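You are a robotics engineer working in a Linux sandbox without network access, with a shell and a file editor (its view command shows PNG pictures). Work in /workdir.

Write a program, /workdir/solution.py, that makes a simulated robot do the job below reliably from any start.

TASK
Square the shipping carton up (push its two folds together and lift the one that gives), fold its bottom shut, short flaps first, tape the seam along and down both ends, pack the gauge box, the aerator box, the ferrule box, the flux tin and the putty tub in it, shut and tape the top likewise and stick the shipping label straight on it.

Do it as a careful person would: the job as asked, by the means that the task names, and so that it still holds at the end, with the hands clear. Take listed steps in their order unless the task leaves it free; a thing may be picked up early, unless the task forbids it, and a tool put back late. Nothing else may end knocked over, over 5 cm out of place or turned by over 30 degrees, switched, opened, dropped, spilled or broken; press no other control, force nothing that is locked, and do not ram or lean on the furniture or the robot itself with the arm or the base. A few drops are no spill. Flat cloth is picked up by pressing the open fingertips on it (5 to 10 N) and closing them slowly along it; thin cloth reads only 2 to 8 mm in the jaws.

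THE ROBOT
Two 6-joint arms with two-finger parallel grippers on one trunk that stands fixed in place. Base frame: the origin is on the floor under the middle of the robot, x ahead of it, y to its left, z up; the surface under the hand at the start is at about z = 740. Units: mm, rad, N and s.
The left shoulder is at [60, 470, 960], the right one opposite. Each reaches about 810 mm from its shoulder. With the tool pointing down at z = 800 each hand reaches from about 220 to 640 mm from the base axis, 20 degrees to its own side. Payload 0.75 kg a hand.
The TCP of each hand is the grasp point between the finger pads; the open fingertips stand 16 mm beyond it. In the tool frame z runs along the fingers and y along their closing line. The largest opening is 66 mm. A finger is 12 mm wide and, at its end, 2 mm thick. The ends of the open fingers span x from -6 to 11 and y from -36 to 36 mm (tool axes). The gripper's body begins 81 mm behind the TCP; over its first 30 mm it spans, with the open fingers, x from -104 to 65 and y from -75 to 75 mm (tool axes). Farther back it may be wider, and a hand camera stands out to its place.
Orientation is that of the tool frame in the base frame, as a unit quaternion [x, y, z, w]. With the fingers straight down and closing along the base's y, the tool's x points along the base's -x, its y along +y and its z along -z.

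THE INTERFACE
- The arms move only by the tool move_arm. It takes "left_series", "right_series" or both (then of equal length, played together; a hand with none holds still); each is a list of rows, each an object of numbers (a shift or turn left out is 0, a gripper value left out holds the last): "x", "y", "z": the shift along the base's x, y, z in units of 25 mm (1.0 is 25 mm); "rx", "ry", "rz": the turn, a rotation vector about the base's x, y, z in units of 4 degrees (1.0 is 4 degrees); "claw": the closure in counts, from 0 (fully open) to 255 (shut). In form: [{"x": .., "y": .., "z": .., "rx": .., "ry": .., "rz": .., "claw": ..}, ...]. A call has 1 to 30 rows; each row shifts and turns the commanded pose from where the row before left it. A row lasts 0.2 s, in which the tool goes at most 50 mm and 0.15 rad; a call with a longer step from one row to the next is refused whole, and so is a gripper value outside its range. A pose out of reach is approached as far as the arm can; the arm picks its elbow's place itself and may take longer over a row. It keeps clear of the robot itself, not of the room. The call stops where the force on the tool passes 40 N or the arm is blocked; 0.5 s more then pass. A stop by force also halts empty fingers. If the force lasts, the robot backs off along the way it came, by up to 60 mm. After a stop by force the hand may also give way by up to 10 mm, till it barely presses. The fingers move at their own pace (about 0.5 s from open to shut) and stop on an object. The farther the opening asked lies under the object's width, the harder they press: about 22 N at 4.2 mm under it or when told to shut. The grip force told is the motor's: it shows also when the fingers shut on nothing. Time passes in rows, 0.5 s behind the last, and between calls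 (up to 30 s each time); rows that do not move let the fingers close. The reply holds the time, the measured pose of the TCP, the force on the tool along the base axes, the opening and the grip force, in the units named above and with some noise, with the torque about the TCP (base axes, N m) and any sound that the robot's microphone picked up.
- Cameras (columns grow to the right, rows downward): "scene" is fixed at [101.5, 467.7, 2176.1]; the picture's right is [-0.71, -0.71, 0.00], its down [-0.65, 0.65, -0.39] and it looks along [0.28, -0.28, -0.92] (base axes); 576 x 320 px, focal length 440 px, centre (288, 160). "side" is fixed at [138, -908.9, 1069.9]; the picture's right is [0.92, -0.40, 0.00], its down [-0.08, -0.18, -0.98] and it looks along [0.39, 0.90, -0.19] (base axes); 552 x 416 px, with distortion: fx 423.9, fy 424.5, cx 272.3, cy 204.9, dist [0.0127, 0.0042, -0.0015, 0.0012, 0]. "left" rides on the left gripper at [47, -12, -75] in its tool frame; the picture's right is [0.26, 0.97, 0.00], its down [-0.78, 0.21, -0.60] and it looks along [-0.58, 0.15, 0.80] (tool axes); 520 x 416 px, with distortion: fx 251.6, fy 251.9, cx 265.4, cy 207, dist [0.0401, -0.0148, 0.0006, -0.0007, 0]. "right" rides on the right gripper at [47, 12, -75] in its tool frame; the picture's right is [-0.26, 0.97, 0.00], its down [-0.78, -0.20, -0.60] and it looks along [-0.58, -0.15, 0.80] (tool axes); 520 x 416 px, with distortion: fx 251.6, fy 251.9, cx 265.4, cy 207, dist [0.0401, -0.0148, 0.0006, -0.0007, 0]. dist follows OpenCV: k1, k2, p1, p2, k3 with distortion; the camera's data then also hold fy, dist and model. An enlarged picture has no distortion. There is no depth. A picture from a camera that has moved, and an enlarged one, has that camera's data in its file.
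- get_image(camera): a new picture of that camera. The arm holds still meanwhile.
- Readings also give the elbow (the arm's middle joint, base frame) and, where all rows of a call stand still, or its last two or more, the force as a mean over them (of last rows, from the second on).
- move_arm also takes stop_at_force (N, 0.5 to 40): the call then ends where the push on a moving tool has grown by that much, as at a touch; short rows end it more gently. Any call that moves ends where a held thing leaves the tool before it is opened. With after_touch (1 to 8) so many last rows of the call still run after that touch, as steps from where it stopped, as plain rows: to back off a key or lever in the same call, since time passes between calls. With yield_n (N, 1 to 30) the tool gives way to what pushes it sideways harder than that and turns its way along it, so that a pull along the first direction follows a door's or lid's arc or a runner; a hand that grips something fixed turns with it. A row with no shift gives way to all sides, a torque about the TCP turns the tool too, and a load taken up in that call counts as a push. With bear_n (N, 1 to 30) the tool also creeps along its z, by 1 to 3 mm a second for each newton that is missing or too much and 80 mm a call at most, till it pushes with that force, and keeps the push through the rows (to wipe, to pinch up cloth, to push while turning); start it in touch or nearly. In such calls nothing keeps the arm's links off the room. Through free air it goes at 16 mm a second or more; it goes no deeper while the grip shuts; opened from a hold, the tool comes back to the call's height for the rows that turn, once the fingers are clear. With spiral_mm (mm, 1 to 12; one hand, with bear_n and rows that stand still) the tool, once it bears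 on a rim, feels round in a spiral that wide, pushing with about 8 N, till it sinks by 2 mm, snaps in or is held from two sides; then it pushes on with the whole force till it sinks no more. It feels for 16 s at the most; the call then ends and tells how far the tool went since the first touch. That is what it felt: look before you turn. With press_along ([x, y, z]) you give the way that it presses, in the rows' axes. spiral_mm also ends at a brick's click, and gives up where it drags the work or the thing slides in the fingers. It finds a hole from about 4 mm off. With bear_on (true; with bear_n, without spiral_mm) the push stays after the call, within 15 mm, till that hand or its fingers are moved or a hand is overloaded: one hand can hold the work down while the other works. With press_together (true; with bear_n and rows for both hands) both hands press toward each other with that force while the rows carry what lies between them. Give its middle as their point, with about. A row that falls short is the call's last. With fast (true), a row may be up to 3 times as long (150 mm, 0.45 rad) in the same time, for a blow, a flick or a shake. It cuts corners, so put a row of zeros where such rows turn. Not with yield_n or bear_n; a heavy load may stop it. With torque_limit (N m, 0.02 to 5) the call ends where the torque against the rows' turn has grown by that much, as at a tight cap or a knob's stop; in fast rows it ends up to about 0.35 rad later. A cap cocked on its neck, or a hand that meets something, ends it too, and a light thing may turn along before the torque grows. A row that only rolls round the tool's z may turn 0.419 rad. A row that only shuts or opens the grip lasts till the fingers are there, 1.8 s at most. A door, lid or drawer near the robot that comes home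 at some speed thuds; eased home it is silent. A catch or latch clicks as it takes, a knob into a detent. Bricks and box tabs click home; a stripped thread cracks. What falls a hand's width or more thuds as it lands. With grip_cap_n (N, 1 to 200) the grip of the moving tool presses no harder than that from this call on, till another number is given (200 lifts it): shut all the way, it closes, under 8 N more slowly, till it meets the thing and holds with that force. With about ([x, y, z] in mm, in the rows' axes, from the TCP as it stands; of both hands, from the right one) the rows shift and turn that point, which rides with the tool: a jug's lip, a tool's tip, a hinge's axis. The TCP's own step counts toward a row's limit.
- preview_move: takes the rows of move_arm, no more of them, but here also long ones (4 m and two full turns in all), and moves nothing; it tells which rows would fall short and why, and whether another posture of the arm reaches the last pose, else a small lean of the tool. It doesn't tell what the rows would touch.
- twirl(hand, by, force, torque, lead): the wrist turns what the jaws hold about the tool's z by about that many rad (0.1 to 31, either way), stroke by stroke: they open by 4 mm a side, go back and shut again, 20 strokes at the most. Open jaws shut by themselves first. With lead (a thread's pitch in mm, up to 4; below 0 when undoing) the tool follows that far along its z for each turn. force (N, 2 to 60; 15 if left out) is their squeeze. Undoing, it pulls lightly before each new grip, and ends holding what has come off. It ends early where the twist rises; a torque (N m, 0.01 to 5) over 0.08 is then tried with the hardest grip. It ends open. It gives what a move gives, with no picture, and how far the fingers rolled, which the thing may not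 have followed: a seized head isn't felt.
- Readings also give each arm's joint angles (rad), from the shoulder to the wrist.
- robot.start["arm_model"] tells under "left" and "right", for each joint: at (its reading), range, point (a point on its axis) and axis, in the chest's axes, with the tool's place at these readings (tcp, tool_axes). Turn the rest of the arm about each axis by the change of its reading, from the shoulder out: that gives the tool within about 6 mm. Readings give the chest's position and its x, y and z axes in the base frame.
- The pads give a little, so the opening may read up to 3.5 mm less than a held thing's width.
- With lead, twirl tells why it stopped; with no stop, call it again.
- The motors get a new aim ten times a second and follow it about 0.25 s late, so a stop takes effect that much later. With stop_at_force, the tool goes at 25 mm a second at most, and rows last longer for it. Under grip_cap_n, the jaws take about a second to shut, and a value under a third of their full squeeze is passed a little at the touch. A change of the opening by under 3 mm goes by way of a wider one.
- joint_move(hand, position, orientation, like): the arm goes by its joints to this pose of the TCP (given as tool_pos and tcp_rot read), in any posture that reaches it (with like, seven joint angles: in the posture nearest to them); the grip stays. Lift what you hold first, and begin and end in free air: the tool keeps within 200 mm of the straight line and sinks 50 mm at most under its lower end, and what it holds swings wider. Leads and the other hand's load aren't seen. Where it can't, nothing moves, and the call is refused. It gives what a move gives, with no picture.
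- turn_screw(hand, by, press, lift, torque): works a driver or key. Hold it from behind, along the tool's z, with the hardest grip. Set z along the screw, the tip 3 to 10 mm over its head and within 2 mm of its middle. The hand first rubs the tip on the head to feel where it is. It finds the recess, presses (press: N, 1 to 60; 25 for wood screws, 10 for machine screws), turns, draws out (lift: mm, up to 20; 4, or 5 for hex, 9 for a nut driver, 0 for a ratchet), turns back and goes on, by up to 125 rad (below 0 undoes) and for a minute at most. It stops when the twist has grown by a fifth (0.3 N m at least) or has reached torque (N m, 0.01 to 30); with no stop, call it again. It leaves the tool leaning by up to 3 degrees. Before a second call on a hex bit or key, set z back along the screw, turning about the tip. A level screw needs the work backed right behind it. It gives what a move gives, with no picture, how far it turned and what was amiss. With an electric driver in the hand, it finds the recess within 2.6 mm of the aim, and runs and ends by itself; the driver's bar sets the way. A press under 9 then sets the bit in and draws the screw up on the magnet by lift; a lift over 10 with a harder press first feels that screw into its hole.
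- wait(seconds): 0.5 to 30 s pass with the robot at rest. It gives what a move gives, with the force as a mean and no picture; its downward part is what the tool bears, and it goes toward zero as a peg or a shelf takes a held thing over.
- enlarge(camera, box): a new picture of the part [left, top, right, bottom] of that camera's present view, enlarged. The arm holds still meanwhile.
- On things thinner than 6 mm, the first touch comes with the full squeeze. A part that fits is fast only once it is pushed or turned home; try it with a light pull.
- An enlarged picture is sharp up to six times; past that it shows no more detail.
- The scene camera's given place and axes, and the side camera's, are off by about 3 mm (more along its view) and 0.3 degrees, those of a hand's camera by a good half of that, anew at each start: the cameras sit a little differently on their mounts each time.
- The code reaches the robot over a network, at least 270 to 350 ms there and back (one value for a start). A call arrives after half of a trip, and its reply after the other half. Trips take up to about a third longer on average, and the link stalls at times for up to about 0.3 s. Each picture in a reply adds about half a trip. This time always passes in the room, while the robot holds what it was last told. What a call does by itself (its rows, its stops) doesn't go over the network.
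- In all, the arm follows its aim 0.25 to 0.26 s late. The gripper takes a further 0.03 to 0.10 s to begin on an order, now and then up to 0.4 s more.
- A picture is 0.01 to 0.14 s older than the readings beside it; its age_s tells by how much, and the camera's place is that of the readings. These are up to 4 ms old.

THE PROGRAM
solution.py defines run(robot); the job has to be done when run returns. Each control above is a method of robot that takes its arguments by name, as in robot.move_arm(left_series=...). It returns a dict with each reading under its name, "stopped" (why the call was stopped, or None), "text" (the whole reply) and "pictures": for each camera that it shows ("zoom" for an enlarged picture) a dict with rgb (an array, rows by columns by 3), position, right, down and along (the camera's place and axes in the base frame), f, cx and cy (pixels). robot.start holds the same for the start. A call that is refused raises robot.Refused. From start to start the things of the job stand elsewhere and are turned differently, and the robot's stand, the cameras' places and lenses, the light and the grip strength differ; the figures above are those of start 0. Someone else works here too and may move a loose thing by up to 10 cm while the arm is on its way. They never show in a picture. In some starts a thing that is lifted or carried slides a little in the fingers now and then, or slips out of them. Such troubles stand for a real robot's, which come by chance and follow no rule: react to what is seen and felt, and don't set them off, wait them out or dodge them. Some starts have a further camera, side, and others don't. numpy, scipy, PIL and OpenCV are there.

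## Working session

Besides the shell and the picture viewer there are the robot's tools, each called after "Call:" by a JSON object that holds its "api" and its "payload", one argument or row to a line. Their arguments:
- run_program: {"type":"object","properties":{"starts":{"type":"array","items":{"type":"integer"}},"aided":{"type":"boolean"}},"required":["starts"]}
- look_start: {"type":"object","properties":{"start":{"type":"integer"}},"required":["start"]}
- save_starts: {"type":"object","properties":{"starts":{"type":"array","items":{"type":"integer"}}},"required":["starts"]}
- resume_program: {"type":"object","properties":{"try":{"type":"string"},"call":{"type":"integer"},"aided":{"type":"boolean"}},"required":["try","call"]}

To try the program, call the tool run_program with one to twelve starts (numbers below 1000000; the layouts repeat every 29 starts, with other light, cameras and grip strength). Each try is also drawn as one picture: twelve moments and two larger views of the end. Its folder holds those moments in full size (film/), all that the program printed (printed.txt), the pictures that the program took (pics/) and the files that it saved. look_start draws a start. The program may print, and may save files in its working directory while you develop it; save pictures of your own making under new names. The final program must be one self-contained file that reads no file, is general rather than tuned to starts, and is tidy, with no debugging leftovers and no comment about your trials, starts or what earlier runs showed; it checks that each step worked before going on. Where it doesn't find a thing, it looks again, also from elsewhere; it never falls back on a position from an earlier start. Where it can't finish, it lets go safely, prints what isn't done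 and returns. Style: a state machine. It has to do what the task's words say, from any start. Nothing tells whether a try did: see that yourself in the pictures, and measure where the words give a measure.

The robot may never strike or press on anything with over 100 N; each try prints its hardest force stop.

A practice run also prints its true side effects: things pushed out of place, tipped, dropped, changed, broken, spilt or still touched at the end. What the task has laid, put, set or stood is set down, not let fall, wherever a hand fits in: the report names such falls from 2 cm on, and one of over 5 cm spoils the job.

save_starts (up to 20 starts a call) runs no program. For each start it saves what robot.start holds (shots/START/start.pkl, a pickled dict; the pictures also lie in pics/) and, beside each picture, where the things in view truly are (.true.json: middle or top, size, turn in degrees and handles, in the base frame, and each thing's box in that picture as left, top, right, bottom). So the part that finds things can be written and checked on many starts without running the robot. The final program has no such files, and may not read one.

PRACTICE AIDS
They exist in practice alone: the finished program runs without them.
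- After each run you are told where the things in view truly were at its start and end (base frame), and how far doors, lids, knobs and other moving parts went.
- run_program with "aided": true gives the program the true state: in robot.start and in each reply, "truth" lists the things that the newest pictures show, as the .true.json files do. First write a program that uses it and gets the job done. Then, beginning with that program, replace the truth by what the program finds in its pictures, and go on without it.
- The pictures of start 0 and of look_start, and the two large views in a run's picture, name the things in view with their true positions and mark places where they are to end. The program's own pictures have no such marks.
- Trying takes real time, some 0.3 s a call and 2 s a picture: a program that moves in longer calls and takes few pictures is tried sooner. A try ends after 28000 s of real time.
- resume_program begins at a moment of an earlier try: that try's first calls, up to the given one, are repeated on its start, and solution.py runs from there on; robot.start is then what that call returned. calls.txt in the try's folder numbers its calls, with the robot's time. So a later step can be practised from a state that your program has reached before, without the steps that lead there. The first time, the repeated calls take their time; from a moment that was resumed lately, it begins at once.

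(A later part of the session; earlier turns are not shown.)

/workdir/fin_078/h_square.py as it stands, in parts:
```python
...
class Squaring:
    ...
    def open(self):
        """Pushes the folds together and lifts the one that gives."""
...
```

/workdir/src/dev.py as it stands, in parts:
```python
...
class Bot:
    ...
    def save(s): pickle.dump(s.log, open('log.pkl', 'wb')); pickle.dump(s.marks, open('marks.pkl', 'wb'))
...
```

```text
truly, at the end (base frame, mm): shipping carton middle [363.0, -184.0, 792.0], turned 152.0 degrees; gauge box middle [382.0, -56.0, 765.0], turned -118.0 degrees; shipping carton inside top [403.0, -108.0, 748.0], turned 152.0 degrees; aerator box middle [444.0, -81.0, 761.0], turned 64.0 degrees; ferrule box middle [410.0, -144.0, 760.0], turned -116.0 degrees; flux tin middle [379.0, -59.0, 795.0], turned -122.0 degrees; putty tub middle [346.0, -124.0, 766.0], turned -107.0 degrees; shipping label middle [382.0, -144.0, 845.0], turned -118.0 degrees; shipping carton front top flap middle [383.0, -146.0, 843.0], turned to 90.2 degrees (shut 90.0, open 0.0); shipping carton right top flap middle [331.0, -68.0, 839.0], turned to 90.0 degrees (shut 90.0, open 0.0); red tape gun middle [490.0, -487.0, 769.0], turned 18.0 degrees; shipping carton left top flap middle [469.0, -144.0, 835.0], turned to 95.9 degrees (shut 90.0, open 0.0); shipping carton front bottom flap middle [383.0, -146.0, 742.0], turned to 90.0 degrees (shut 90.0, open 0.0); shipping carton right wall middle [292.0, -49.0, 792.0], turned to 87.8 degrees (shut 90.0, open 0.0); shipping carton back top flap middle [418.0, -66.0, 843.0], turned to 90.1 degrees (shut 90.0, open 0.0); shipping carton left wall middle [508.0, -163.0, 792.0], turned to 87.8 degrees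 (shut 90.0, open 0.0)
truly, parts that move: shipping carton front bottom flap turns from 90 (shut) to 0 (open) degrees: 0 at the start, -2.3 to 90.5 on the way, 90 at the end; shipping carton left bottom flap turns from 90 (shut) to 0 (open) degrees: 0 at the start, -20.1 to 159.4 on the way, 89.7 at the end; shipping carton back bottom flap turns from 90 (shut) to 0 (open) degrees: 0 at the start, -3.6 to 90.7 on the way, 90 at the end; shipping carton left wall turns from 90 (shut) to 0 (open) degrees: 2 at the start, 2 to 135 on the way, 87.8 at the end; shipping carton back wall turns from 90 (shut) to 0 (open) degrees: 178 at the start, 45 to 178 on the way, 92.2 at the end; shipping carton left top flap turns from 90 (shut) to 0 (open) degrees: 0 at the start, -0.4 to 157.2 on the way, 95.9 at the end; shipping carton front top flap turns from 90 (shut) to 0 (open) degrees: 0 at the start, -102.1 to 90.4 on the way, 90.2 at the end; shipping carton back top flap turns from 90 (shut) to 0 (open) degrees: 0 at the start, -103.1 to 90.3 on the way, 90.1 at the end
square: the carton has slipped from under the fingers
square: the carton has slipped from under the fingers

start 266: the program ran to its end; ended at 1708 s after 699 calls; force stops 0; side effects: none; picture: runs/078_start266/film.png
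truly, at the start (base frame, mm): shipping carton middle [386.0, -5.0, 742.0], turned -81.0 degrees; gauge box middle [640.0, 77.0, 758.0], turned 161.0 degrees; shipping carton inside top [342.0, -12.0, 828.0], turned -81.0 degrees; aerator box middle [339.0, 270.0, 755.0], turned 48.0 degrees; ferrule box middle [490.0, 203.0, 754.0], turned 148.0 degrees; flux tin middle [441.0, 348.0, 752.0], turned 111.0 degrees; putty tub middle [606.0, 197.0, 759.0], turned 171.0 degrees; shipping label middle [670.0, -406.0, 815.0], turned -64.0 degrees; shipping carton back bottom flap middle [319.0, -187.0, 752.0], turned to 0.0 degrees (shut 90.0, open 0.0); shipping carton back wall middle [412.0, -173.0, 752.0], turned to 178.0 degrees (shut 90.0, open 0.0); shipping carton right bottom flap middle [328.0, -221.0, 745.0], turned to -0.0 degrees (shut 90.0, open 0.0); shipping carton right wall middle [417.0, -208.0, 745.0], turned to 2.0 degrees (shut 90.0, open 0.0); shipping carton front bottom flap middle [293.0, -19.0, 742.0], turned to 0.0 degrees (shut 90.0, open 0.0); shipping carton left bottom flap middle [292.0, 16.0, 749.0], turned to 0.0 degrees (shut 90.0, open 0.0); shipping carton left wall middle [381.0, 30.0, 749.0], turned to 2.0 degrees (shut 90.0, open 0.0); shipping carton back top flap middle [505.0, -158.0, 752.0], turned to 0.0 degrees (shut 90.0, open 0.0)
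truly, at the end (base frame, mm): shipping carton middle [362.0, -169.0, 792.0], turned 152.0 degrees; gauge box middle [383.0, -41.0, 765.0], turned 62.0 degrees; shipping carton inside top [402.0, -92.0, 748.0], turned 152.0 degrees; aerator box middle [443.0, -69.0, 761.0], turned 63.0 degrees; ferrule box middle [410.0, -133.0, 760.0], turned -117.0 degrees; flux tin middle [381.0, -42.0, 795.0], turned 174.0 degrees; putty tub middle [348.0, -107.0, 766.0], turned 52.0 degrees; shipping label middle [389.0, -126.0, 845.0], turned -118.0 degrees; red tape gun middle [443.0, -488.0, 769.0], turned 11.0 degrees; shipping carton front top flap middle [382.0, -131.0, 843.0], turned to 90.2 degrees (shut 90.0, open 0.0); shipping carton right top flap middle [331.0, -55.0, 839.0], turned to 89.9 degrees (shut 90.0, open 0.0); shipping carton left top flap middle [471.0, -129.0, 834.0], turned to 96.5 degrees (shut 90.0, open 0.0); shipping carton front bottom flap middle [382.0, -131.0, 742.0], turned to 90.0 degrees (shut 90.0, open 0.0); shipping carton right wall middle [293.0, -36.0, 792.0], turned to 89.4 degrees (shut 90.0, open 0.0); shipping carton back top flap middle [421.0, -53.0, 843.0], turned to 90.1 degrees (shut 90.0, open 0.0); shipping carton left wall middle [509.0, -148.0, 792.0], turned to 89.4 degrees (shut 90.0, open 0.0)
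truly, parts that move: shipping carton back bottom flap turns from 90 (shut) to 0 (open) degrees: 0 at the start, -26.4 to 90.6 on the way, 90 at the end; shipping carton back wall turns from 90 (shut) to 0 (open) degrees: 178 at the start, 45 to 178 on the way, 90.6 at the end; shipping carton right bottom flap turns from 90 (shut) to 0 (open) degrees: -0 at the start, -14.3 to 158.8 on the way, 89.7 at the end; shipping carton right wall turns from 90 (shut) to 0 (open) degrees: 2 at the start, 2 to 135 on the way, 89.4 at the end; shipping carton front bottom flap turns from 90 (shut) to 0 (open) degrees: 0 at the start, -40.4 to 90.6 on the way, 90 at the end; shipping carton left bottom flap turns from 90 (shut) to 0 (open) degrees: 0 at the start, -19.1 to 159.1 on the way, 89.7 at the end; shipping carton left wall turns from 90 (shut) to 0 (open) degrees: 2 at the start, 2 to 135 on the way, 89.4 at the end; shipping carton back top flap turns from 90 (shut) to 0 (open) degrees: 0 at the start, -100.8 to 90.5 on the way, 90.1 at the end

start 268: the program ran to its end; ended at 1654 s after 659 calls; force stops 0; side effects: none; picture: runs/078_start268/film.png
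truly, at the start (base frame, mm): shipping carton middle [475.0, 35.0, 742.0], turned -90.0 degrees; gauge box middle [387.0, 424.0, 758.0], turned 47.0 degrees; shipping carton inside top [430.0, 35.0, 828.0], turned -90.0 degrees; aerator box middle [664.0, 185.0, 755.0], turned -111.0 degrees; ferrule box middle [496.0, 188.0, 754.0], turned 176.0 degrees; flux tin middle [501.0, 453.0, 752.0], turned 144.0 degrees; putty tub middle [329.0, 314.0, 759.0], turned 79.0 degrees; shipping label middle [695.0, -325.0, 815.0], turned -90.0 degrees; shipping carton front bottom flap middle [381.0, 35.0, 742.0], turned to 0.0 degrees (shut 90.0, open 0.0); shipping carton back bottom flap middle [381.0, -135.0, 752.0], turned to 0.0 degrees (shut 90.0, open 0.0); shipping carton left bottom flap middle [385.0, 70.0, 749.0], turned to 0.0 degrees (shut 90.0, open 0.0); shipping carton left wall middle [475.0, 70.0, 749.0], turned to 2.0 degrees (shut 90.0, open 0.0); shipping carton back wall middle [475.0, -135.0, 752.0], turned to 178.0 degrees (shut 90.0, open 0.0); shipping carton front top flap middle [569.0, 35.0, 742.0], turned to 0.0 degrees (shut 90.0, open 0.0); shipping carton left top flap middle [565.0, 70.0, 749.0], turned to 0.0 degrees (shut 90.0, open 0.0); shipping carton back top flap middle [569.0, -135.0, 752.0], turned to 0.0 degrees (shut 90.0, open 0.0)
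truly, at the end (base frame, mm): shipping carton middle [350.0, -172.0, 792.0], turned 152.0 degrees; gauge box middle [371.0, -50.0, 765.0], turned -118.0 degrees; shipping carton inside top [391.0, -95.0, 748.0], turned 152.0 degrees; aerator box middle [437.0, -74.0, 761.0], turned -120.0 degrees; ferrule box middle [400.0, -139.0, 760.0], turned -120.0 degrees; flux tin middle [374.0, -47.0, 795.0], turned 178.0 degrees; putty tub middle [340.0, -123.0, 766.0], turned -39.0 degrees; shipping label middle [376.0, -133.0, 845.0], turned -118.0 degrees; shipping carton front top flap middle [370.0, -133.0, 843.0], turned to 90.2 degrees (shut 90.0, open 0.0); red tape gun middle [491.0, -434.0, 769.0], turned 17.0 degrees; shipping carton right top flap middle [323.0, -61.0, 839.0], turned to 89.9 degrees (shut 90.0, open 0.0); shipping carton left top flap middle [464.0, -132.0, 834.0], turned to 96.6 degrees (shut 90.0, open 0.0); shipping carton front bottom flap middle [370.0, -133.0, 742.0], turned to 90.0 degrees (shut 90.0, open 0.0); shipping carton right wall middle [286.0, -39.0, 792.0], turned to 91.9 degrees (shut 90.0, open 0.0); shipping carton back top flap middle [416.0, -59.0, 843.0], turned to 90.1 degrees (shut 90.0, open 0.0); shipping carton left wall middle [501.0, -153.0, 792.0], turned to 91.9 degrees (shut 90.0, open 0.0)
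truly, parts that move: shipping carton front bottom flap turns from 90 (shut) to 0 (open) degrees: 0 at the start, -40.3 to 90.5 on the way, 90 at the end; shipping carton back bottom flap turns from 90 (shut) to 0 (open) degrees: 0 at the start, -24.4 to 90.4 on the way, 90 at the end; shipping carton left bottom flap turns from 90 (shut) to 0 (open) degrees: 0 at the start, -19.3 to 158 on the way, 89.7 at the end; shipping carton left wall turns from 90 (shut) to 0 (open) degrees: 2 at the start, 2 to 135 on the way, 91.9 at the end; shipping carton back wall turns from 90 (shut) to 0 (open) degrees: 178 at the start, 45 to 178 on the way, 88.1 at the end; shipping carton front top flap turns from 90 (shut) to 0 (open) degrees: 0 at the start, -103.1 to 90.8 on the way, 90.2 at the end; shipping carton left top flap turns from 90 (shut) to 0 (open) degrees: 0 at the start, 0 to 158.5 on the way, 96.6 at the end; shipping carton back top flap turns from 90 (shut) to 0 (open) degrees: 0 at the start, -103.6 to 90.3 on the way, 90.1 at the end

start 269: the program ran to its end; ended at 1687 s after 703 calls; force stops 3, the hardest at 44 N; side effects: none; picture: runs/078_start269/film.png
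truly, at the start (base frame, mm): gauge box middle [413.0, 167.0, 758.0], turned -170.0 degrees; shipping carton inside top [434.0, -56.0, 828.0], turned -100.0 degrees; aerator box middle [431.0, 379.0, 755.0], turned -165.0 degrees; ferrule box middle [511.0, 271.0, 754.0], turned 96.0 degrees; flux tin middle [609.0, 277.0, 752.0], turned -147.0 degrees; putty tub middle [645.0, 174.0, 759.0], turned 98.0 degrees; shipping label middle [708.0, -382.0, 815.0], turned -86.0 degrees; shipping carton front bottom flap middle [386.0, -47.0, 742.0], turned to 0.0 degrees (shut 90.0, open 0.0); shipping carton left bottom flap middle [396.0, -13.0, 749.0], turned to 0.0 degrees (shut 90.0, open 0.0); shipping carton back bottom flap middle [355.0, -214.0, 752.0], turned to 0.0 degrees (shut 90.0, open 0.0); shipping carton right bottom flap middle [352.0, -250.0, 745.0], turned to -0.0 degrees (shut 90.0, open 0.0); shipping carton left wall middle [484.0, -30.0, 749.0], turned to 2.0 degrees (shut 90.0, open 0.0); shipping carton back wall middle [447.0, -231.0, 752.0], turned to 178.0 degrees (shut 90.0, open 0.0); shipping carton right wall middle [441.0, -266.0, 745.0], turned to 2.0 degrees (shut 90.0, open 0.0); shipping carton left top flap middle [573.0, -46.0, 749.0], turned to 0.0 degrees (shut 90.0, open 0.0); shipping carton front top flap middle [570.0, -81.0, 742.0], turned to 0.0 degrees (shut 90.0, open 0.0)
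truly, at the end (base frame, mm): shipping carton middle [365.0, -166.0, 792.0], turned 153.0 degrees; gauge box middle [382.0, -39.0, 765.0], turned -117.0 degrees; shipping carton inside top [404.0, -89.0, 748.0], turned 153.0 degrees; aerator box middle [445.0, -64.0, 761.0], turned -116.0 degrees; ferrule box middle [412.0, -130.0, 760.0], turned 65.0 degrees; flux tin middle [382.0, -40.0, 795.0], turned -84.0 degrees; putty tub middle [348.0, -108.0, 766.0], turned -19.0 degrees; shipping label middle [384.0, -124.0, 845.0], turned -117.0 degrees; shipping carton front top flap middle [384.0, -127.0, 843.0], turned to 90.2 degrees (shut 90.0, open 0.0); red tape gun middle [493.0, -495.0, 769.0], turned 11.0 degrees; shipping carton right top flap middle [332.0, -50.0, 839.0], turned to 89.9 degrees (shut 90.0, open 0.0); shipping carton front bottom flap middle [384.0, -127.0, 742.0], turned to 90.0 degrees (shut 90.0, open 0.0); shipping carton left top flap middle [471.0, -124.0, 836.0], turned to 93.6 degrees (shut 90.0, open 0.0); shipping carton right wall middle [293.0, -32.0, 792.0], turned to 87.8 degrees (shut 90.0, open 0.0); shipping carton back top flap middle [419.0, -47.0, 843.0], turned to 90.1 degrees (shut 90.0, open 0.0); shipping carton left wall middle [510.0, -143.0, 792.0], turned to 87.8 degrees (shut 90.0, open 0.0)
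truly, parts that move: shipping carton front bottom flap turns from 90 (shut) to 0 (open) degrees: 0 at the start, -3.7 to 90.4 on the way, 90 at the end; shipping carton left bottom flap turns from 90 (shut) to 0 (open) degrees: 0 at the start, -21.7 to 155.8 on the way, 89.7 at the end; shipping carton back bottom flap turns from 90 (shut) to 0 (open) degrees: 0 at the start, -4.1 to 90.4 on the way, 90 at the end; shipping carton right bottom flap turns from 90 (shut) to 0 (open) degrees: -0 at the start, -13.3 to 159.8 on the way, 89.7 at the end; shipping carton left wall turns from 90 (shut) to 0 (open) degrees: 2 at the start, 2 to 135 on the way, 87.8 at the end; shipping carton back wall turns from 90 (shut) to 0 (open) degrees: 178 at the start, 45 to 178 on the way, 92.2 at the end; shipping carton right wall turns from 90 (shut) to 0 (open) degrees: 2 at the start, 2 to 135 on the way, 87.8 at the end; shipping carton left top flap turns from 90 (shut) to 0 (open) degrees: 0 at the start, 0 to 157.2 on the way, 93.6 at the end
square: the carton does not open

start 270: the program ran to its end; ended at 1885 s after 770 calls; force stops 1, the hardest at 40 N; side effects: none; picture: runs/078_start270/film.png
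truly, at the start (base frame, mm): shipping carton middle [414.0, -94.0, 742.0], turned -96.0 degrees; gauge box middle [512.0, 193.0, 758.0], turned 1.0 degrees; shipping carton inside top [369.0, -90.0, 828.0], turned -96.0 degrees; aerator box middle [374.0, 309.0, 755.0], turned 62.0 degrees; ferrule box middle [340.0, 104.0, 754.0], turned 164.0 degrees; flux tin middle [611.0, -72.0, 752.0], turned -44.0 degrees; putty tub middle [505.0, 291.0, 759.0], turned -85.0 degrees; shipping label middle [676.0, -457.0, 815.0], turned -104.0 degrees; shipping carton left bottom flap middle [328.0, -50.0, 749.0], turned to 0.0 degrees (shut 90.0, open 0.0); shipping carton front bottom flap middle [321.0, -84.0, 742.0], turned to 0.0 degrees (shut 90.0, open 0.0); shipping carton left wall middle [418.0, -59.0, 749.0], turned to 2.0 degrees (shut 90.0, open 0.0); shipping carton back bottom flap middle [303.0, -253.0, 752.0], turned to 0.0 degrees (shut 90.0, open 0.0); shipping carton back wall middle [396.0, -263.0, 752.0], turned to 178.0 degrees (shut 90.0, open 0.0); shipping carton left top flap middle [507.0, -69.0, 749.0], turned to 0.0 degrees (shut 90.0, open 0.0); shipping carton front top flap middle [507.0, -104.0, 742.0], turned to 0.0 degrees (shut 90.0, open 0.0); shipping carton back top flap middle [489.0, -273.0, 752.0], turned to 0.0 degrees (shut 90.0, open 0.0)
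truly, at the end (base frame, mm): shipping carton middle [362.0, -171.0, 792.0], turned 153.0 degrees; gauge box middle [394.0, -50.0, 764.0], turned 62.0 degrees; shipping carton inside top [401.0, -94.0, 748.0], turned 153.0 degrees; aerator box middle [460.0, -69.0, 762.0], turned -120.0 degrees; ferrule box middle [419.0, -127.0, 760.0], turned -118.0 degrees; flux tin middle [401.0, -52.0, 794.0], turned -13.0 degrees; putty tub middle [356.0, -117.0, 765.0], turned 34.0 degrees; shipping label middle [387.0, -128.0, 845.0], turned -117.0 degrees; shipping carton front top flap middle [381.0, -133.0, 843.0], turned to 90.1 degrees (shut 90.0, open 0.0); red tape gun middle [446.0, -594.0, 769.0], turned 10.0 degrees; shipping carton right top flap middle [332.0, -59.0, 839.0], turned to 89.9 degrees (shut 90.0, open 0.0); shipping carton left top flap middle [472.0, -130.0, 839.0], turned to 89.9 degrees (shut 90.0, open 0.0); shipping carton front bottom flap middle [381.0, -133.0, 742.0], turned to 90.0 degrees (shut 90.0, open 0.0); shipping carton right wall middle [294.0, -38.0, 792.0], turned to 90.3 degrees (shut 90.0, open 0.0); shipping carton back top flap middle [423.0, -56.0, 843.0], turned to 90.1 degrees (shut 90.0, open 0.0); shipping carton left wall middle [510.0, -151.0, 792.0], turned to 90.3 degrees (shut 90.0, open 0.0)
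truly, parts that move: shipping carton left bottom flap turns from 90 (shut) to 0 (open) degrees: 0 at the start, -19.1 to 153.5 on the way, 89.7 at the end; shipping carton front bottom flap turns from 90 (shut) to 0 (open) degrees: 0 at the start, -2.2 to 90.3 on the way, 90 at the end; shipping carton left wall turns from 90 (shut) to 0 (open) degrees: 2 at the start, 2 to 135 on the way, 90.3 at the end; shipping carton back bottom flap turns from 90 (shut) to 0 (open) degrees: 0 at the start, -3.6 to 90.4 on the way, 90 at the end; shipping carton back wall turns from 90 (shut) to 0 (open) degrees: 178 at the start, 45 to 178 on the way, 89.7 at the end; shipping carton left top flap turns from 90 (shut) to 0 (open) degrees: 0 at the start, -0.2 to 135.8 on the way, 89.9 at the end; shipping carton front top flap turns from 90 (shut) to 0 (open) degrees: 0 at the start, -103.8 to 90.6 on the way, 90.1 at the end; shipping carton back top flap turns from 90 (shut) to 0 (open) degrees: 0 at the start, -105.7 to 90.3 on the way, 90.1 at the end
calibrate: the carton was moved during the calibration
square: the carton has slipped from under the fingers
square: the right arm has no good way to do the next move
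take_gun: a move was cut short: stopped in row 11 (right hand): the held thing left the tool; the commanded pose is now th
pack: the fingers missed the ferrule box

start 275: the program ran to its end; ended at 1721 s after 718 calls; force stops 0; side effects: none; picture: runs/078_start275/film.png
truly, at the start (base frame, mm): shipping carton middle [439.0, -28.0, 742.0], turned -108.0 degrees; gauge box middle [635.0, 246.0, 758.0], turned -153.0 degrees; shipping carton inside top [396.0, -14.0, 828.0], turned -108.0 degrees; aerator box middle [495.0, 185.0, 755.0], turned -38.0 degrees; ferrule box middle [636.0, -88.0, 754.0], turned 3.0 degrees; flux tin middle [342.0, 251.0, 752.0], turned 134.0 degrees; putty tub middle [498.0, 357.0, 759.0], turned 68.0 degrees; shipping label middle [598.0, -273.0, 815.0], turned -105.0 degrees; shipping carton back bottom flap middle [298.0, -161.0, 752.0], turned to 0.0 degrees (shut 90.0, open 0.0); shipping carton left bottom flap middle [364.0, 33.0, 749.0], turned to 0.0 degrees (shut 90.0, open 0.0); shipping carton back wall middle [387.0, -190.0, 752.0], turned to 178.0 degrees (shut 90.0, open 0.0); shipping carton right bottom flap middle [291.0, -196.0, 745.0], turned to -0.0 degrees (shut 90.0, open 0.0); shipping carton front bottom flap middle [349.0, 0.0, 742.0], turned to 0.0 degrees (shut 90.0, open 0.0); shipping carton left wall middle [449.0, 6.0, 749.0], turned to 2.0 degrees (shut 90.0, open 0.0); shipping carton back top flap middle [477.0, -218.0, 752.0], turned to 0.0 degrees (shut 90.0, open 0.0); shipping carton front top flap middle [528.0, -56.0, 742.0], turned to 0.0 degrees (shut 90.0, open 0.0)
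truly, at the end (base frame, mm): shipping carton middle [345.0, -136.0, 792.0], turned 159.0 degrees; gauge box middle [355.0, -6.0, 765.0], turned 69.0 degrees; shipping carton inside top [377.0, -55.0, 748.0], turned 159.0 degrees; aerator box middle [422.0, -24.0, 761.0], turned 67.0 degrees; ferrule box middle [391.0, -94.0, 760.0], turned 67.0 degrees; flux tin middle [354.0, -8.0, 795.0], turned -156.0 degrees; putty tub middle [331.0, -84.0, 766.0], turned -45.0 degrees; shipping label middle [365.0, -92.0, 845.0], turned -112.0 degrees; red tape gun middle [448.0, -496.0, 769.0], turned 10.0 degrees; shipping carton front top flap middle [361.0, -96.0, 843.0], turned to 90.2 degrees (shut 90.0, open 0.0); shipping carton right top flap middle [305.0, -29.0, 839.0], turned to 89.9 degrees (shut 90.0, open 0.0); shipping carton front bottom flap middle [361.0, -96.0, 742.0], turned to 90.0 degrees (shut 90.0, open 0.0); shipping carton left top flap middle [453.0, -83.0, 835.0], turned to 95.3 degrees (shut 90.0, open 0.0); shipping carton right wall middle [265.0, -12.0, 792.0], turned to 91.6 degrees (shut 90.0, open 0.0)
truly, parts that move: shipping carton back bottom flap turns from 90 (shut) to 0 (open) degrees: 0 at the start, -19 to 90.4 on the way, 90 at the end; shipping carton left bottom flap turns from 90 (shut) to 0 (open) degrees: 0 at the start, -17.8 to 157.3 on the way, 89.7 at the end; shipping carton back wall turns from 90 (shut) to 0 (open) degrees: 178 at the start, 45 to 178 on the way, 88.4 at the end; shipping carton right bottom flap turns from 90 (shut) to 0 (open) degrees: -0 at the start, -14.1 to 158.8 on the way, 89.7 at the end; shipping carton front bottom flap turns from 90 (shut) to 0 (open) degrees: 0 at the start, -39.8 to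 90.4 on the way, 90 at the end; shipping carton left wall turns from 90 (shut) to 0 (open) degrees: 2 at the start, 2 to 135 on the way, 91.6 at the end; shipping carton back top flap turns from 90 (shut) to 0 (open) degrees: 0 at the start, -100.1 to 90.3 on the way, 90.1 at the end; shipping carton front top flap turns from 90 (shut) to 0 (open) degrees: 0 at the start, -102.1 to 90.9 on the way, 90.2 at the end

start 283: the program ran to its end; ended at 1596 s after 704 calls; force stops 0; side effects: sold gun on the floor; picture: runs/078_start283/film.png
truly, at the start (base frame, mm): shipping carton middle [425.0, 100.0, 742.0], turned -87.0 degrees; gauge box middle [403.0, 310.0, 758.0], turned -20.0 degrees; shipping carton inside top [380.0, 97.0, 828.0], turned -87.0 degrees; aerator box middle [434.0, 407.0, 755.0], turned -100.0 degrees; ferrule box middle [318.0, 434.0, 754.0], turned -66.0 degrees; flux tin middle [612.0, 287.0, 752.0], turned -71.0 degrees; putty tub middle [663.0, 98.0, 759.0], turned -145.0 degrees; shipping label middle [667.0, -279.0, 815.0], turned -98.0 degrees; shipping carton back bottom flap middle [339.0, -75.0, 752.0], turned to 0.0 degrees (shut 90.0, open 0.0); shipping carton front bottom flap middle [331.0, 95.0, 742.0], turned to 0.0 degrees (shut 90.0, open 0.0); shipping carton right bottom flap middle [344.0, -109.0, 745.0], turned to -0.0 degrees (shut 90.0, open 0.0); shipping carton left bottom flap middle [333.0, 130.0, 749.0], turned to 0.0 degrees (shut 90.0, open 0.0); shipping carton back wall middle [433.0, -70.0, 752.0], turned to 178.0 degrees (shut 90.0, open 0.0); shipping carton right wall middle [434.0, -105.0, 745.0], turned to 2.0 degrees (shut 90.0, open 0.0); shipping carton left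 wall middle [423.0, 135.0, 749.0], turned to 2.0 degrees (shut 90.0, open 0.0); shipping carton back top flap middle [526.0, -66.0, 752.0], turned to 0.0 degrees (shut 90.0, open 0.0)
truly, at the end (base frame, mm): shipping carton middle [368.0, -121.0, 876.0], turned -34.0 degrees; gauge box middle [316.0, 333.0, 758.0], turned -91.0 degrees; shipping carton inside top [416.0, -49.0, 921.0], turned -34.0 degrees; aerator box middle [434.0, 407.0, 755.0], turned -100.0 degrees; ferrule box middle [318.0, 434.0, 754.0], turned -66.0 degrees; flux tin middle [404.0, 328.0, 752.0], turned 19.0 degrees; putty tub middle [502.0, 468.0, 759.0], turned -57.0 degrees; shipping label middle [667.0, -279.0, 815.0], turned -98.0 degrees; shipping carton front bottom flap middle [387.0, -93.0, 953.0], turned to 53.4 degrees (shut 90.0, open 0.0); shipping carton front top flap middle [367.0, -122.0, 783.0], turned to -0.5 degrees (shut 90.0, open 0.0); shipping carton left wall middle [312.0, 20.0, 876.0], turned to 91.9 degrees (shut 90.0, open 0.0); shipping carton right bottom flap middle [478.0, -93.0, 919.0], turned to 95.9 degrees (shut 90.0, open 0.0); shipping carton left bottom flap middle [348.0, -3.0, 919.0], turned to 96.2 degrees (shut 90.0, open 0.0); shipping carton right wall middle [515.0, -115.0, 876.0], turned to 91.9 degrees (shut 90.0, open 0.0); shipping carton left top flap middle [312.0, 20.0, 787.0], turned to -0.0 degrees (shut 90.0, open 0.0)
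truly, parts that move: shipping carton back bottom flap turns from 90 (shut) to 0 (open) degrees: 0 at the start, -17.4 to 90.5 on the way, 53.5 at the end; shipping carton front bottom flap turns from 90 (shut) to 0 (open) degrees: 0 at the start, -41.7 to 90.5 on the way, 53.4 at the end; shipping carton right bottom flap turns from 90 (shut) to 0 (open) degrees: -0 at the start, -12.6 to 158 on the way, 95.9 at the end; shipping carton left bottom flap turns from 90 (shut) to 0 (open) degrees: 0 at the start, -18.1 to 157.6 on the way, 96.2 at the end; shipping carton back wall turns from 90 (shut) to 0 (open) degrees: 178 at the start, 45 to 178 on the way, 88.1 at the end; shipping carton right wall turns from 90 (shut) to 0 (open) degrees: 2 at the start, 2 to 135 on the way, 91.9 at the end; shipping carton left wall turns from 90 (shut) to 0 (open) degrees: 2 at the start, 2 to 135 on the way, 91.9 at the end; shipping carton back top flap turns from 90 (shut) to 0 (open) degrees: 0 at the start, 0 to 1.8 on the way, 1.6 at the end
take_gun: a move was cut short: stopped in row 17 (right hand): the held thing left the tool; the commanded pose is now th
take_gun: the gun is nowhere to be seen
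take_gun: the gun is nowhere to be seen
take_gun: the gun is nowhere to be seen
take_gun: the gun is nowhere to be seen
take_gun: the gun is nowhere to be seen
take_gun: the gun is nowhere to be seen
take_gun: the gun is nowhere to be seen
take_gun: the gun is nowhere to be seen
take_gun: the gun is nowhere to be seen
Not done: taping its bottom
Not done: packing the five items
Not done: folding its top
Not done: taping its top
Not done: sticking the label on
```

```bash
cd /workdir; ls runs/078_start283 runs/078_start283/film; grep -n "left the tool" runs/078_start283/calls.txt | cut -c1-400; cat fin/k_tape.py
```

```text
runs/078_start283:
calls.txt
film
film.png
pics
printed.txt
solution.py

runs/078_start283/film:
00_0s.png
01_59s.png
02_104s.png
03_168s.png
04_240s.png
05_377s.png
06_530s.png
07_791s.png
08_936s.png
09_1158s.png
10_1358s.png
11_1596s.png

# ---------------------------------------------------------------- taping

class Taping:
    """The right hand runs the gun up one end, along the seam and down the other; the left holds the carton."""

    DIP, GRIP = 48, vec(40, 0, -2)                     # the fingers' slant to the handle, and their place on it
    AXES = aim(X * cos(DIP) - Z * sin(DIP), x=X).T     # the gun's axes in the tool's, as it is gripped

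    def __init__(self, rig, eye):
        self.rig, self.eye, self.arm = rig, eye, rig.arm[RIGHT]
        self.home = None      # where the gun lay
        self.in_hand = None   # its axes in the tool's

    def grasps(self, gun, along):
        """Ways down to the handle and up again; some are curved or a little askew, to spare the wrist."""
        R = aim(gun.u * cos(self.DIP) - Z * sin(self.DIP), x=gun.u)
        grasps = [Pose(gun.at(along, 0, -2), rot(Z, askew) @ R, ZERO, OPEN) for askew in (0, 7, -7)]
        return [[shifted(grasp, 180 * Z + aside * gun.v), shifted(grasp, 75 * Z + 0.4 * aside * gun.v),
                 shifted(grasp, 45 * Z), grasp] for grasp in grasps for aside in (0, -40, 40, -80, 80)]

    def take(self):
        rig, thing = self.rig, self.eye.things['gun']
        seen = False
        for attempt in range(4):
            gun = thing.frame() if seen else self.eye.find('gun')
            plans = self.grasps(Frame(level(gun.origin, GUN_LEVEL), gun.yaw), self.GRIP[0])
            i = rig.enter(RIGHT, *plans, but=('gun', 'table', 'trunk'), bias=0.01)
            rig.go(RIGHT, plans[i][1], step=20, still=2)
            seen = self.eye.glance('gun', RIGHT, 25)
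            if (seen or attempt == 2) and thing.frame().apart(gun) < 25:
                break
        else:
            raise Trouble('the tape gun does not keep its place')
        gun = thing.frame(GUN_LEVEL)
        self.home = self.home or gun
        high, low, over, grasp = self.grasps(gun, self.GRIP[0])[i]
        rig.go(RIGHT, over, step=15)
        rig.settle(RIGHT)
        rig.go(RIGHT, grasp, step=10)
        rig.settle(RIGHT)
        if not rig.clasp(RIGHT, 22):
            rig.grip({RIGHT: OPEN})
            rig.go(RIGHT, over, high)
            raise Trouble('the fingers missed the handle of the tape gun')
        rig.room.pop('gun', None)
        self.arm.weight, self.arm.held, self.in_hand = 2.5, (np.array([[100, 0, 100, 60]]),), np.eye(3)
        rig.go(RIGHT, *[pose._replace(gap=None) for pose in (over, low, high)], step=15, still=3)
        self.measure()

    def has_gun(self):
        if self.in_hand is not None and not 15 < self.arm.width < 42:
            self.in_hand = None
            self.arm.let_go()
        return self.in_hand is not None

    def measure(self):
        """Finds how the gun sits in the fingers."""
        if not self.has_gun():
            raise Trouble('the tape gun has left the fingers')
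        self.arm.point, self.in_hand = self.eye.held_gun(self.AXES, self.GRIP)
        self.arm.held = (np.column_stack([self.arm.point + GUN_BALLS[:, :3] @ self.in_hand.T, GUN_BALLS[:, 3]]),)

    def put_back(self):
        rig = self.rig
        self.measure()
        along = float((-self.arm.point @ self.in_hand + ROLLER)[0])
        plans = [[pose._replace(gap=None) for pose in plan] for plan in self.grasps(self.home, along)]
        self.arm.point = TIP
        high, low, over, grasp = plans[rig.enter(RIGHT, *plans, but=('table', 'trunk'), bias=0.01)]
        rig.go(RIGHT, low, over, step=15)
        rig.settle(RIGHT)
        self.arm.weight = 0.0
        rig.go(RIGHT, shifted(grasp, 1 * Z), step=6, still=1)
        rig.grip({RIGHT: OPEN})
        self.arm.let_go()
        self.in_hand, self.eye.things['gun'].x[:] = None, (*self.home.origin[:2], self.home.yaw)
        self.eye.enter_up('gun')
        rig.go(RIGHT, over, low, high, step=20)

    def roller(self, top, s, z, slant, along=0.0, down=0.0):
        """The pose with the roller s along the stroke and z over the carton's top, pushing as given."""
        drooping = self.AXES @ rot(Y, 7)
        point, axes = (drooping @ (ROLLER - self.GRIP), drooping) if self.in_hand is None else (self.arm.point, self.in_hand)
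        nose = rot(top.v, slant) @ -Z
        R = np.column_stack([nose, np.cross(-top.v, nose), -top.v]) @ axes.T
        return touch(top.at(-s, 0, z), R, point, -along * top.u - down * Z)

    def course(self, top):
        """The stroke in outline."""
        return [self.roller(top, *k) for k in ((-165, 50, -25), (-165, -30, -15), (-150, -44, -3),
                                               (-116, 12, -17), (146, 10, -50), (132, -42, -58))]

    def mark(self, top):
        return self.rig.rate(RIGHT, self.course(top))[0]

    def roll(self, top, steps):
        """Goes through the steps and makes up after each for what the roller is off along the free axes."""
        for free, *step in steps:
            self.rig.go(RIGHT, self.roller(top, *step), step=5, turn=3)
            miss = rot(Z, -top.yaw) @ self.arm.miss()
            self.rig.nudge(RIGHT, 0.7 * rot(Z, top.yaw) @ (miss * [axis in free for axis in 'uvz']))

    def holds(self, top):
        """The left hand on both flaps at the seam's end, on its way from there, and on the far flap's edge."""
        seam = touch(top.at(-85, 0), lean(top.u, 45), (9, 0, 16), -14 * Z, OPEN)
        aside = touch(top.at(-15, 66), lean(heading(top.yaw - 55), 50) @ rot(Z, -90), TIP, -16 * Z, 0)
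        return seam, [shifted(seam, 30 * Z), shifted(aside, 45 * Z - 30 * top.u), shifted(aside, 20 * Z)], aside

    def hold(self, top):
        rig = self.rig
        seam, between, aside = self.holds(top)
        rig.enter(LEFT, [shifted(seam, 100 * Z), seam, *between, aside])
        self.eye.confirm()
        rig.go(LEFT, shifted(seam, 70 * Z))
        rig.settle(LEFT)
        rig.go(LEFT, shifted(seam, 27 * Z)._replace(push=-4 * Z), seam, step=8, still=1)

    def stroke(self, top, closer):
        """closer: how much farther in than usual the roller is to feel for the end walls."""
        rig = self.rig
        rig.enter(RIGHT, self.course(top))
        self.measure()
        rig.go(RIGHT, *self.course(top)[1:3], step=15)
        rig.settle(RIGHT, rounds=3)
        self.roll(top, [('vz', closer - 128, -43, -3, 4)])
        wall = min(closer - 128 + max(self.arm.miss() @ top.u, 0), -108)   # where the roller has met it, or beyond
        self.roll(top, [('vz', wall, -40, -3, 3.5), ('vz', wall, -28, -5, 3.5), ('vz', wall, -10, -9, 3.5),
                        ('v', wall - 5, 6, -14, 3), ('v', max(wall, -121), 15, -16, 2, 0.5), ('v', -104, 13, -17, 2, 4),
                        ('uv', -80, 12, -18, 2, 7), ('uv', -50, 12, -20, 2, 7), ('uv', -25, 12, -22, 2, 7)])
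        _, between, aside = self.holds(top)
        rig.go(LEFT, *between, step=15)
        rig.settle(LEFT)
        rig.go(LEFT, aside, step=8, still=1)
        self.roll(top, [('uv', 20, 12, -28, 2, 7), ('uv', 65, 12, -34, 2, 7), ('uv', 105, 12, -40, 2, 7),
                        ('uv', 130, 12, -45, 2, 7), ('v', 146, 3, -52, 1, 4), ('v', 132, -3, -58, -3, 3),
                        ('v', 131 - closer, -18, -58, -4, 3), ('v', 131 - closer, -32, -58, -4, 3)])
        self.roll(top, [('uvz', 175, -45, -50), ('uvz', 190, 0, -45)])
        rig.go(RIGHT, self.roller(top, 150, 70, -30), step=15)
        rig.go(RIGHT, shifted(self.roller(top, 60, 90, -30), -120 * top.v))
        rig.go(LEFT, shifted(aside, 40 * Z), shifted(aside, 120 * Z + 80 * top.v), step=20)

    def covered(self, picture, start, way, across, length):
        """For every 2 mm along a line of the carton, whether its colour is not that of the card beside it."""
        points = start + np.arange(1, length, 2)[:, None, None] * way + vec(-52, -42, -8, 8, 42, 52)[:, None] * across
        pixels = picture.pixel(points)
        colour = np.stack([picture.sample(picture.saturation, pixels) / 0.1, picture.sample(picture.hue, pixels) / 3.7], -1)
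        return np.linalg.norm(colour[:, 2:4] - np.median(colour[:, [0, 1, 4, 5]], (0, 1)), axis=-1).min(1) > 1

    def inspect(self, top):
        """The share of the seam that is taped, and how much of the first 40 mm down each end that a hand has a view of."""
        picture = self.eye.look(SCENE, self.eye.things['carton'].points(), 30)
        share, ends = self.covered(picture, top.at(6 - LONG / 2, 0), top.u, top.v, LONG - 12).mean(), []
        for h, end in ((LEFT, -1), (RIGHT, 1)):
            edge = top.at(end * (LONG / 2 + BOARD), 0, -BOARD)
            picture = self.eye.peer(h, edge - 30 * Z, end * top.u)
            if picture:
                ends.append(2 * self.covered(picture, edge, -Z, top.v, 40).sum())
            self.eye.rest(h)
        return share, ends
```

View /workdir/runs/078_start283/film.png

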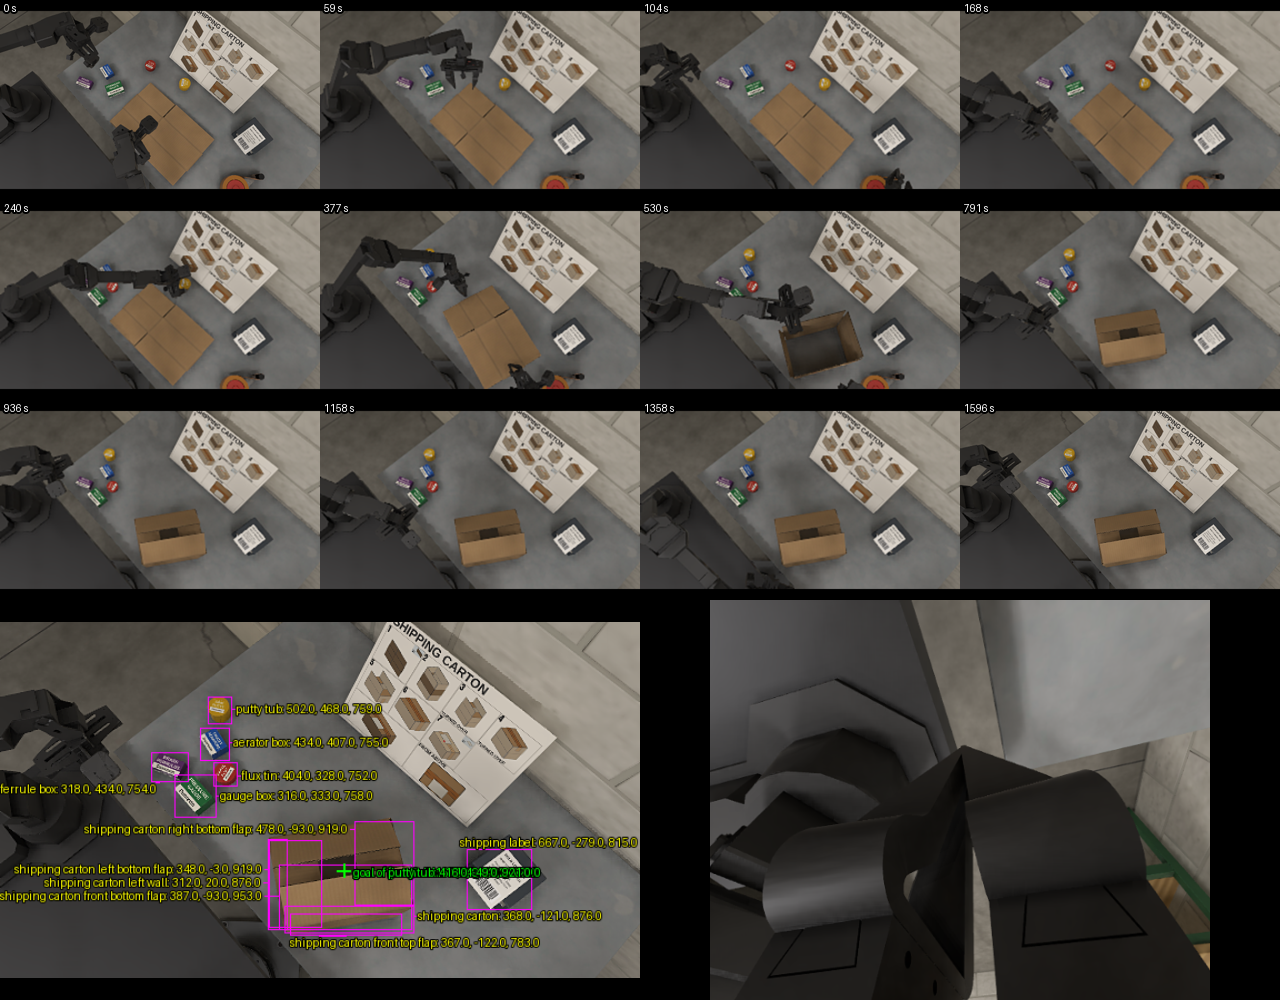

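View /workdir/runs/078_start264/film.png

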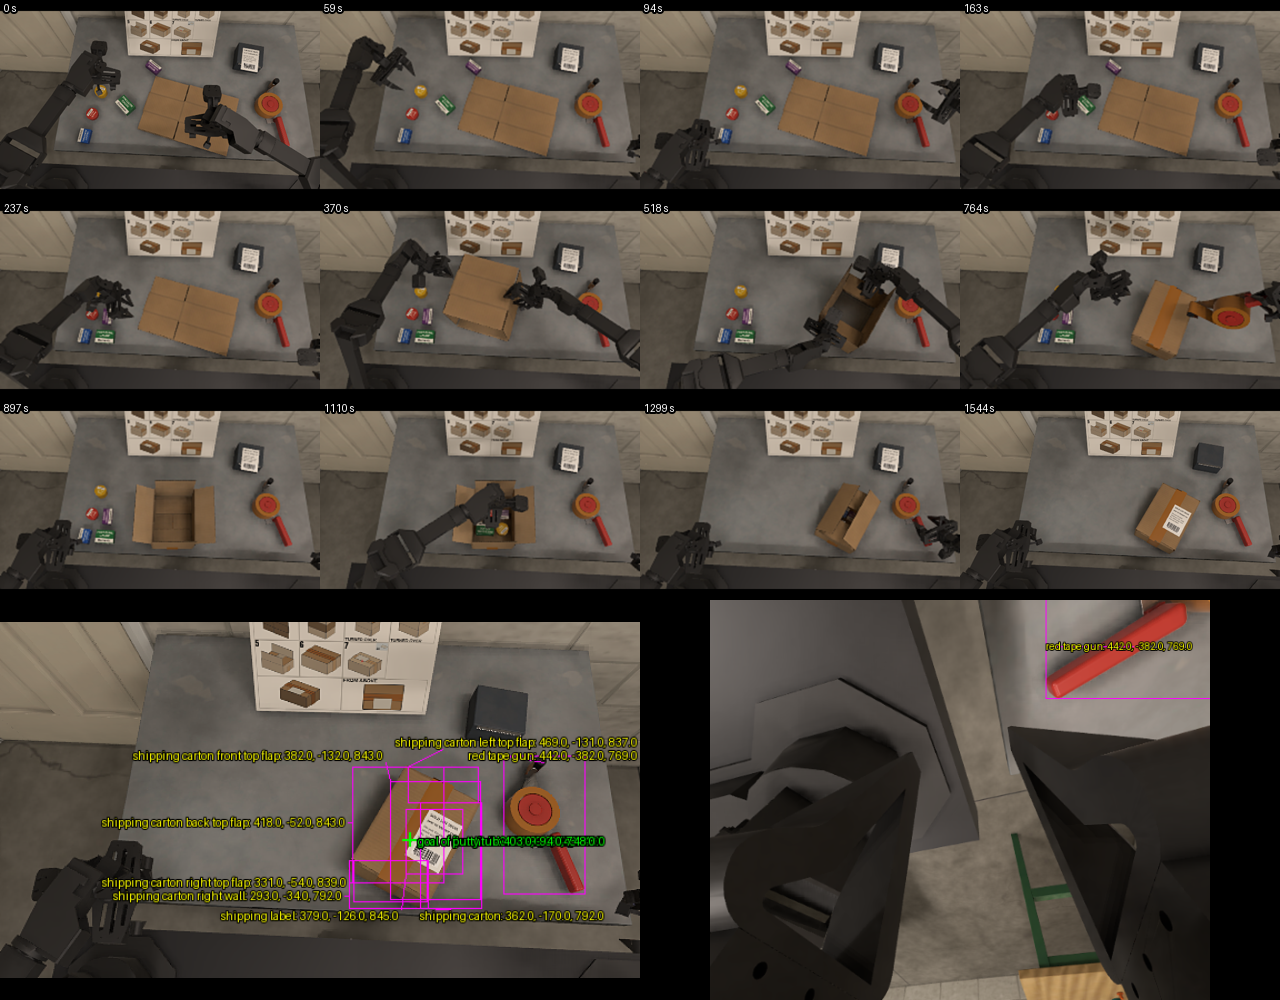

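```bash
cd /workdir && python3 - <<'E'
from PIL import Image, ImageDraw
import glob
S=[264,289,261,262,263,265,266,268,269,270,275]
ims=[]
for s in S:
    f=sorted(glob.glob(f'runs/078_start{s}/film/11_*'))[0]
    im=Image.open(f).convert('RGB'); print(im.size)
    im=im.resize((640,356)); ImageDraw.Draw(im).text((5,5),str(s),fill=(255,255,0)); ims.append(im)
M=Image.new('RGB',(640*3,356*4))
for i,im in enumerate(ims): M.paste(im,(i%3*640,i//3*356))
M.save('m0.png')
E
head -c 1500 runs/078_start283/calls.txt; echo; awk '{print}' runs/078_start283/calls.txt | sed -n 300,380p | cut -c1-160; ls runs/078_start283/pics | grep png | wc -l; ls runs/078_start264/pics | grep png | tail -22
```

```text
(640, 400)
(640, 400)
(640, 400)
(640, 400)
(640, 400)
(640, 400)
(640, 400)
(640, 400)
(640, 400)
(640, 400)
(640, 400)
1 3.9 s move_arm
2 8.6 s move_arm
3 9.0 s enlarge
4 9.8 s enlarge
5 10.6 s enlarge
6 11.2 s enlarge
7 11.8 s enlarge
8 12.3 s enlarge
9 12.9 s enlarge
10 13.5 s enlarge
11 14.2 s enlarge
12 14.8 s enlarge
13 15.4 s enlarge
14 18.2 s move_arm
15 19.6 s wait
16 19.9 s enlarge
17 24.6 s move_arm
18 25.9 s wait
19 26.2 s enlarge
20 32.1 s move_arm
21 33.5 s wait
22 33.8 s enlarge
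23 40.5 s move_arm
24 41.8 s wait
25 42.1 s enlarge
26 49.2 s move_arm
27 50.6 s move_arm
28 52.0 s wait
29 52.4 s enlarge
30 59.4 s move_arm
31 61.8 s move_arm
32 63.1 s wait
33 63.5 s enlarge
34 69.6 s move_arm
35 70.9 s wait
36 71.2 s enlarge
37 77.7 s move_arm
38 79.0 s wait
39 79.3 s enlarge
40 83.0 s move_arm
41 83.4 s enlarge
42 85.7 s enlarge
43 89.6 s move_arm
44 90.9 s wait
45 91.3 s enlarge
46 96.9 s move_arm
47 98.3 s wait
48 98.7 s enlarge
49 103.5 s move_arm
50 104.9 s wait
51 105.2 s enlarge
52 110.2 s move_arm
53 111.6 s wait
54 111.9 s enlarge
55 117.2 s move_arm
56 118.6 s wait
57 118.9 s enlarge
58 124.5 s move_arm
59 125.9 s wait
60 126.2 s enlarge
61 130.1 s move_arm
62 131.4 s wait
63 131.9 s enlarge
64 137.9 s move_arm
65 139.2 s wait
66 139.6 s enlarge
67 143.8 s move_arm
68 144.1 s enlarge
69 146.0 s enlarge
70 149.2 s move_arm
71 152.1 s move_arm
72 152.5 s enlarge
73 156.0 s move_arm
74 157.3 s wait
75 157.7 s enlarge
76 160.4 s move_arm
77 160.8 s enlarge
78 162.4 s enlarge
79 163.0 s enlarge
80 163.7 s enlarge
81 164.3 s enlarge
82 164.9 s enlarge
83 167.6 s enlarge
84 174.0 
300 734.8 s move_arm
301 738.6 s move_arm
302 740.3 s move_arm
303 742.8 s move_arm
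304 743.1 s enlarge
305 745.0 s move_arm
306 746.2 s move_arm
307 748.0 s move_arm
308 749.3 s move_arm
309 751.0 s move_arm
310 755.2 s move_arm
311 758.2 s move_arm
312 761.8 s move_arm
313 762.2 s enlarge
314 762.8 s enlarge
315 763.3 s enlarge
316 766.5 s move_arm
317 769.3 s move_arm
318 769.7 s enlarge
319 772.0 s move_arm
320 773.3 s wait
321 773.6 s enlarge
322 776.4 s move_arm
323 778.5 s move_arm
324 779.8 s wait
325 780.2 s enlarge
326 782.6 s move_arm
327 786.1 s move_arm
328 787.4 s wait
329 787.8 s enlarge
330 791.5 s move_arm
331 798.5 s move_arm
332 805.0 s move_arm
333 806.3 s wait
334 806.7 s enlarge
335 813.9 s move_arm
336 815.2 s move_arm
337 819.3 s move_arm
338 820.7 s wait
339 821.0 s enlarge
340 825.3 s move_arm
341 828.2 s move_arm
342 829.6 s wait
343 829.9 s enlarge
344 833.0 s move_arm
345 836.7 s move_arm
346 838.0 s wait
347 838.4 s enlarge
348 842.4 s move_arm
349 844.7 s move_arm
350 846.0 s wait
351 846.4 s enlarge
352 848.9 s move_arm
353 852.6 s move_arm
354 854.0 s wait
355 854.3 s enlarge
356 858.2 s move_arm
357 858.6 s enlarge
358 859.1 s enlarge
359 859.6 s enlarge
360 862.9 s move_arm
361 865.7 s move_arm
362 866.1 s enlarge
363 869.6 s move_arm
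364 871.0 s wait
365 871.3 s enlarge
366 875.2 s move_arm
367 879.0 s move_arm
368 880.3 s wait
369 880.7 s enlarge
370 884.6 s move_arm
371 887.0 s move_arm
372 888.3 s wait
373 888.6 s enlarge
374 891.1 s move_arm
375 894.8 s move_arm
376 896.2 s wait
377 896.5 s enlarge
378 900.5 s move_arm
379 903.4 s move_arm
380 904.8 s wait
193
593_zoom.png
594_zoom.png
599_zoom.png
606_zoom.png
607_zoom.png
608_zoom.png
611_zoom.png
617_zoom.png
647_zoom.png
658_zoom.png
659_zoom.png
663_zoom.png
668_zoom.png
670_zoom.png
671_zoom.png
672_zoom.png
678_zoom.png
685_zoom.png
686_zoom.png
688_zoom.png
712_zoom.png
713_zoom.png
```

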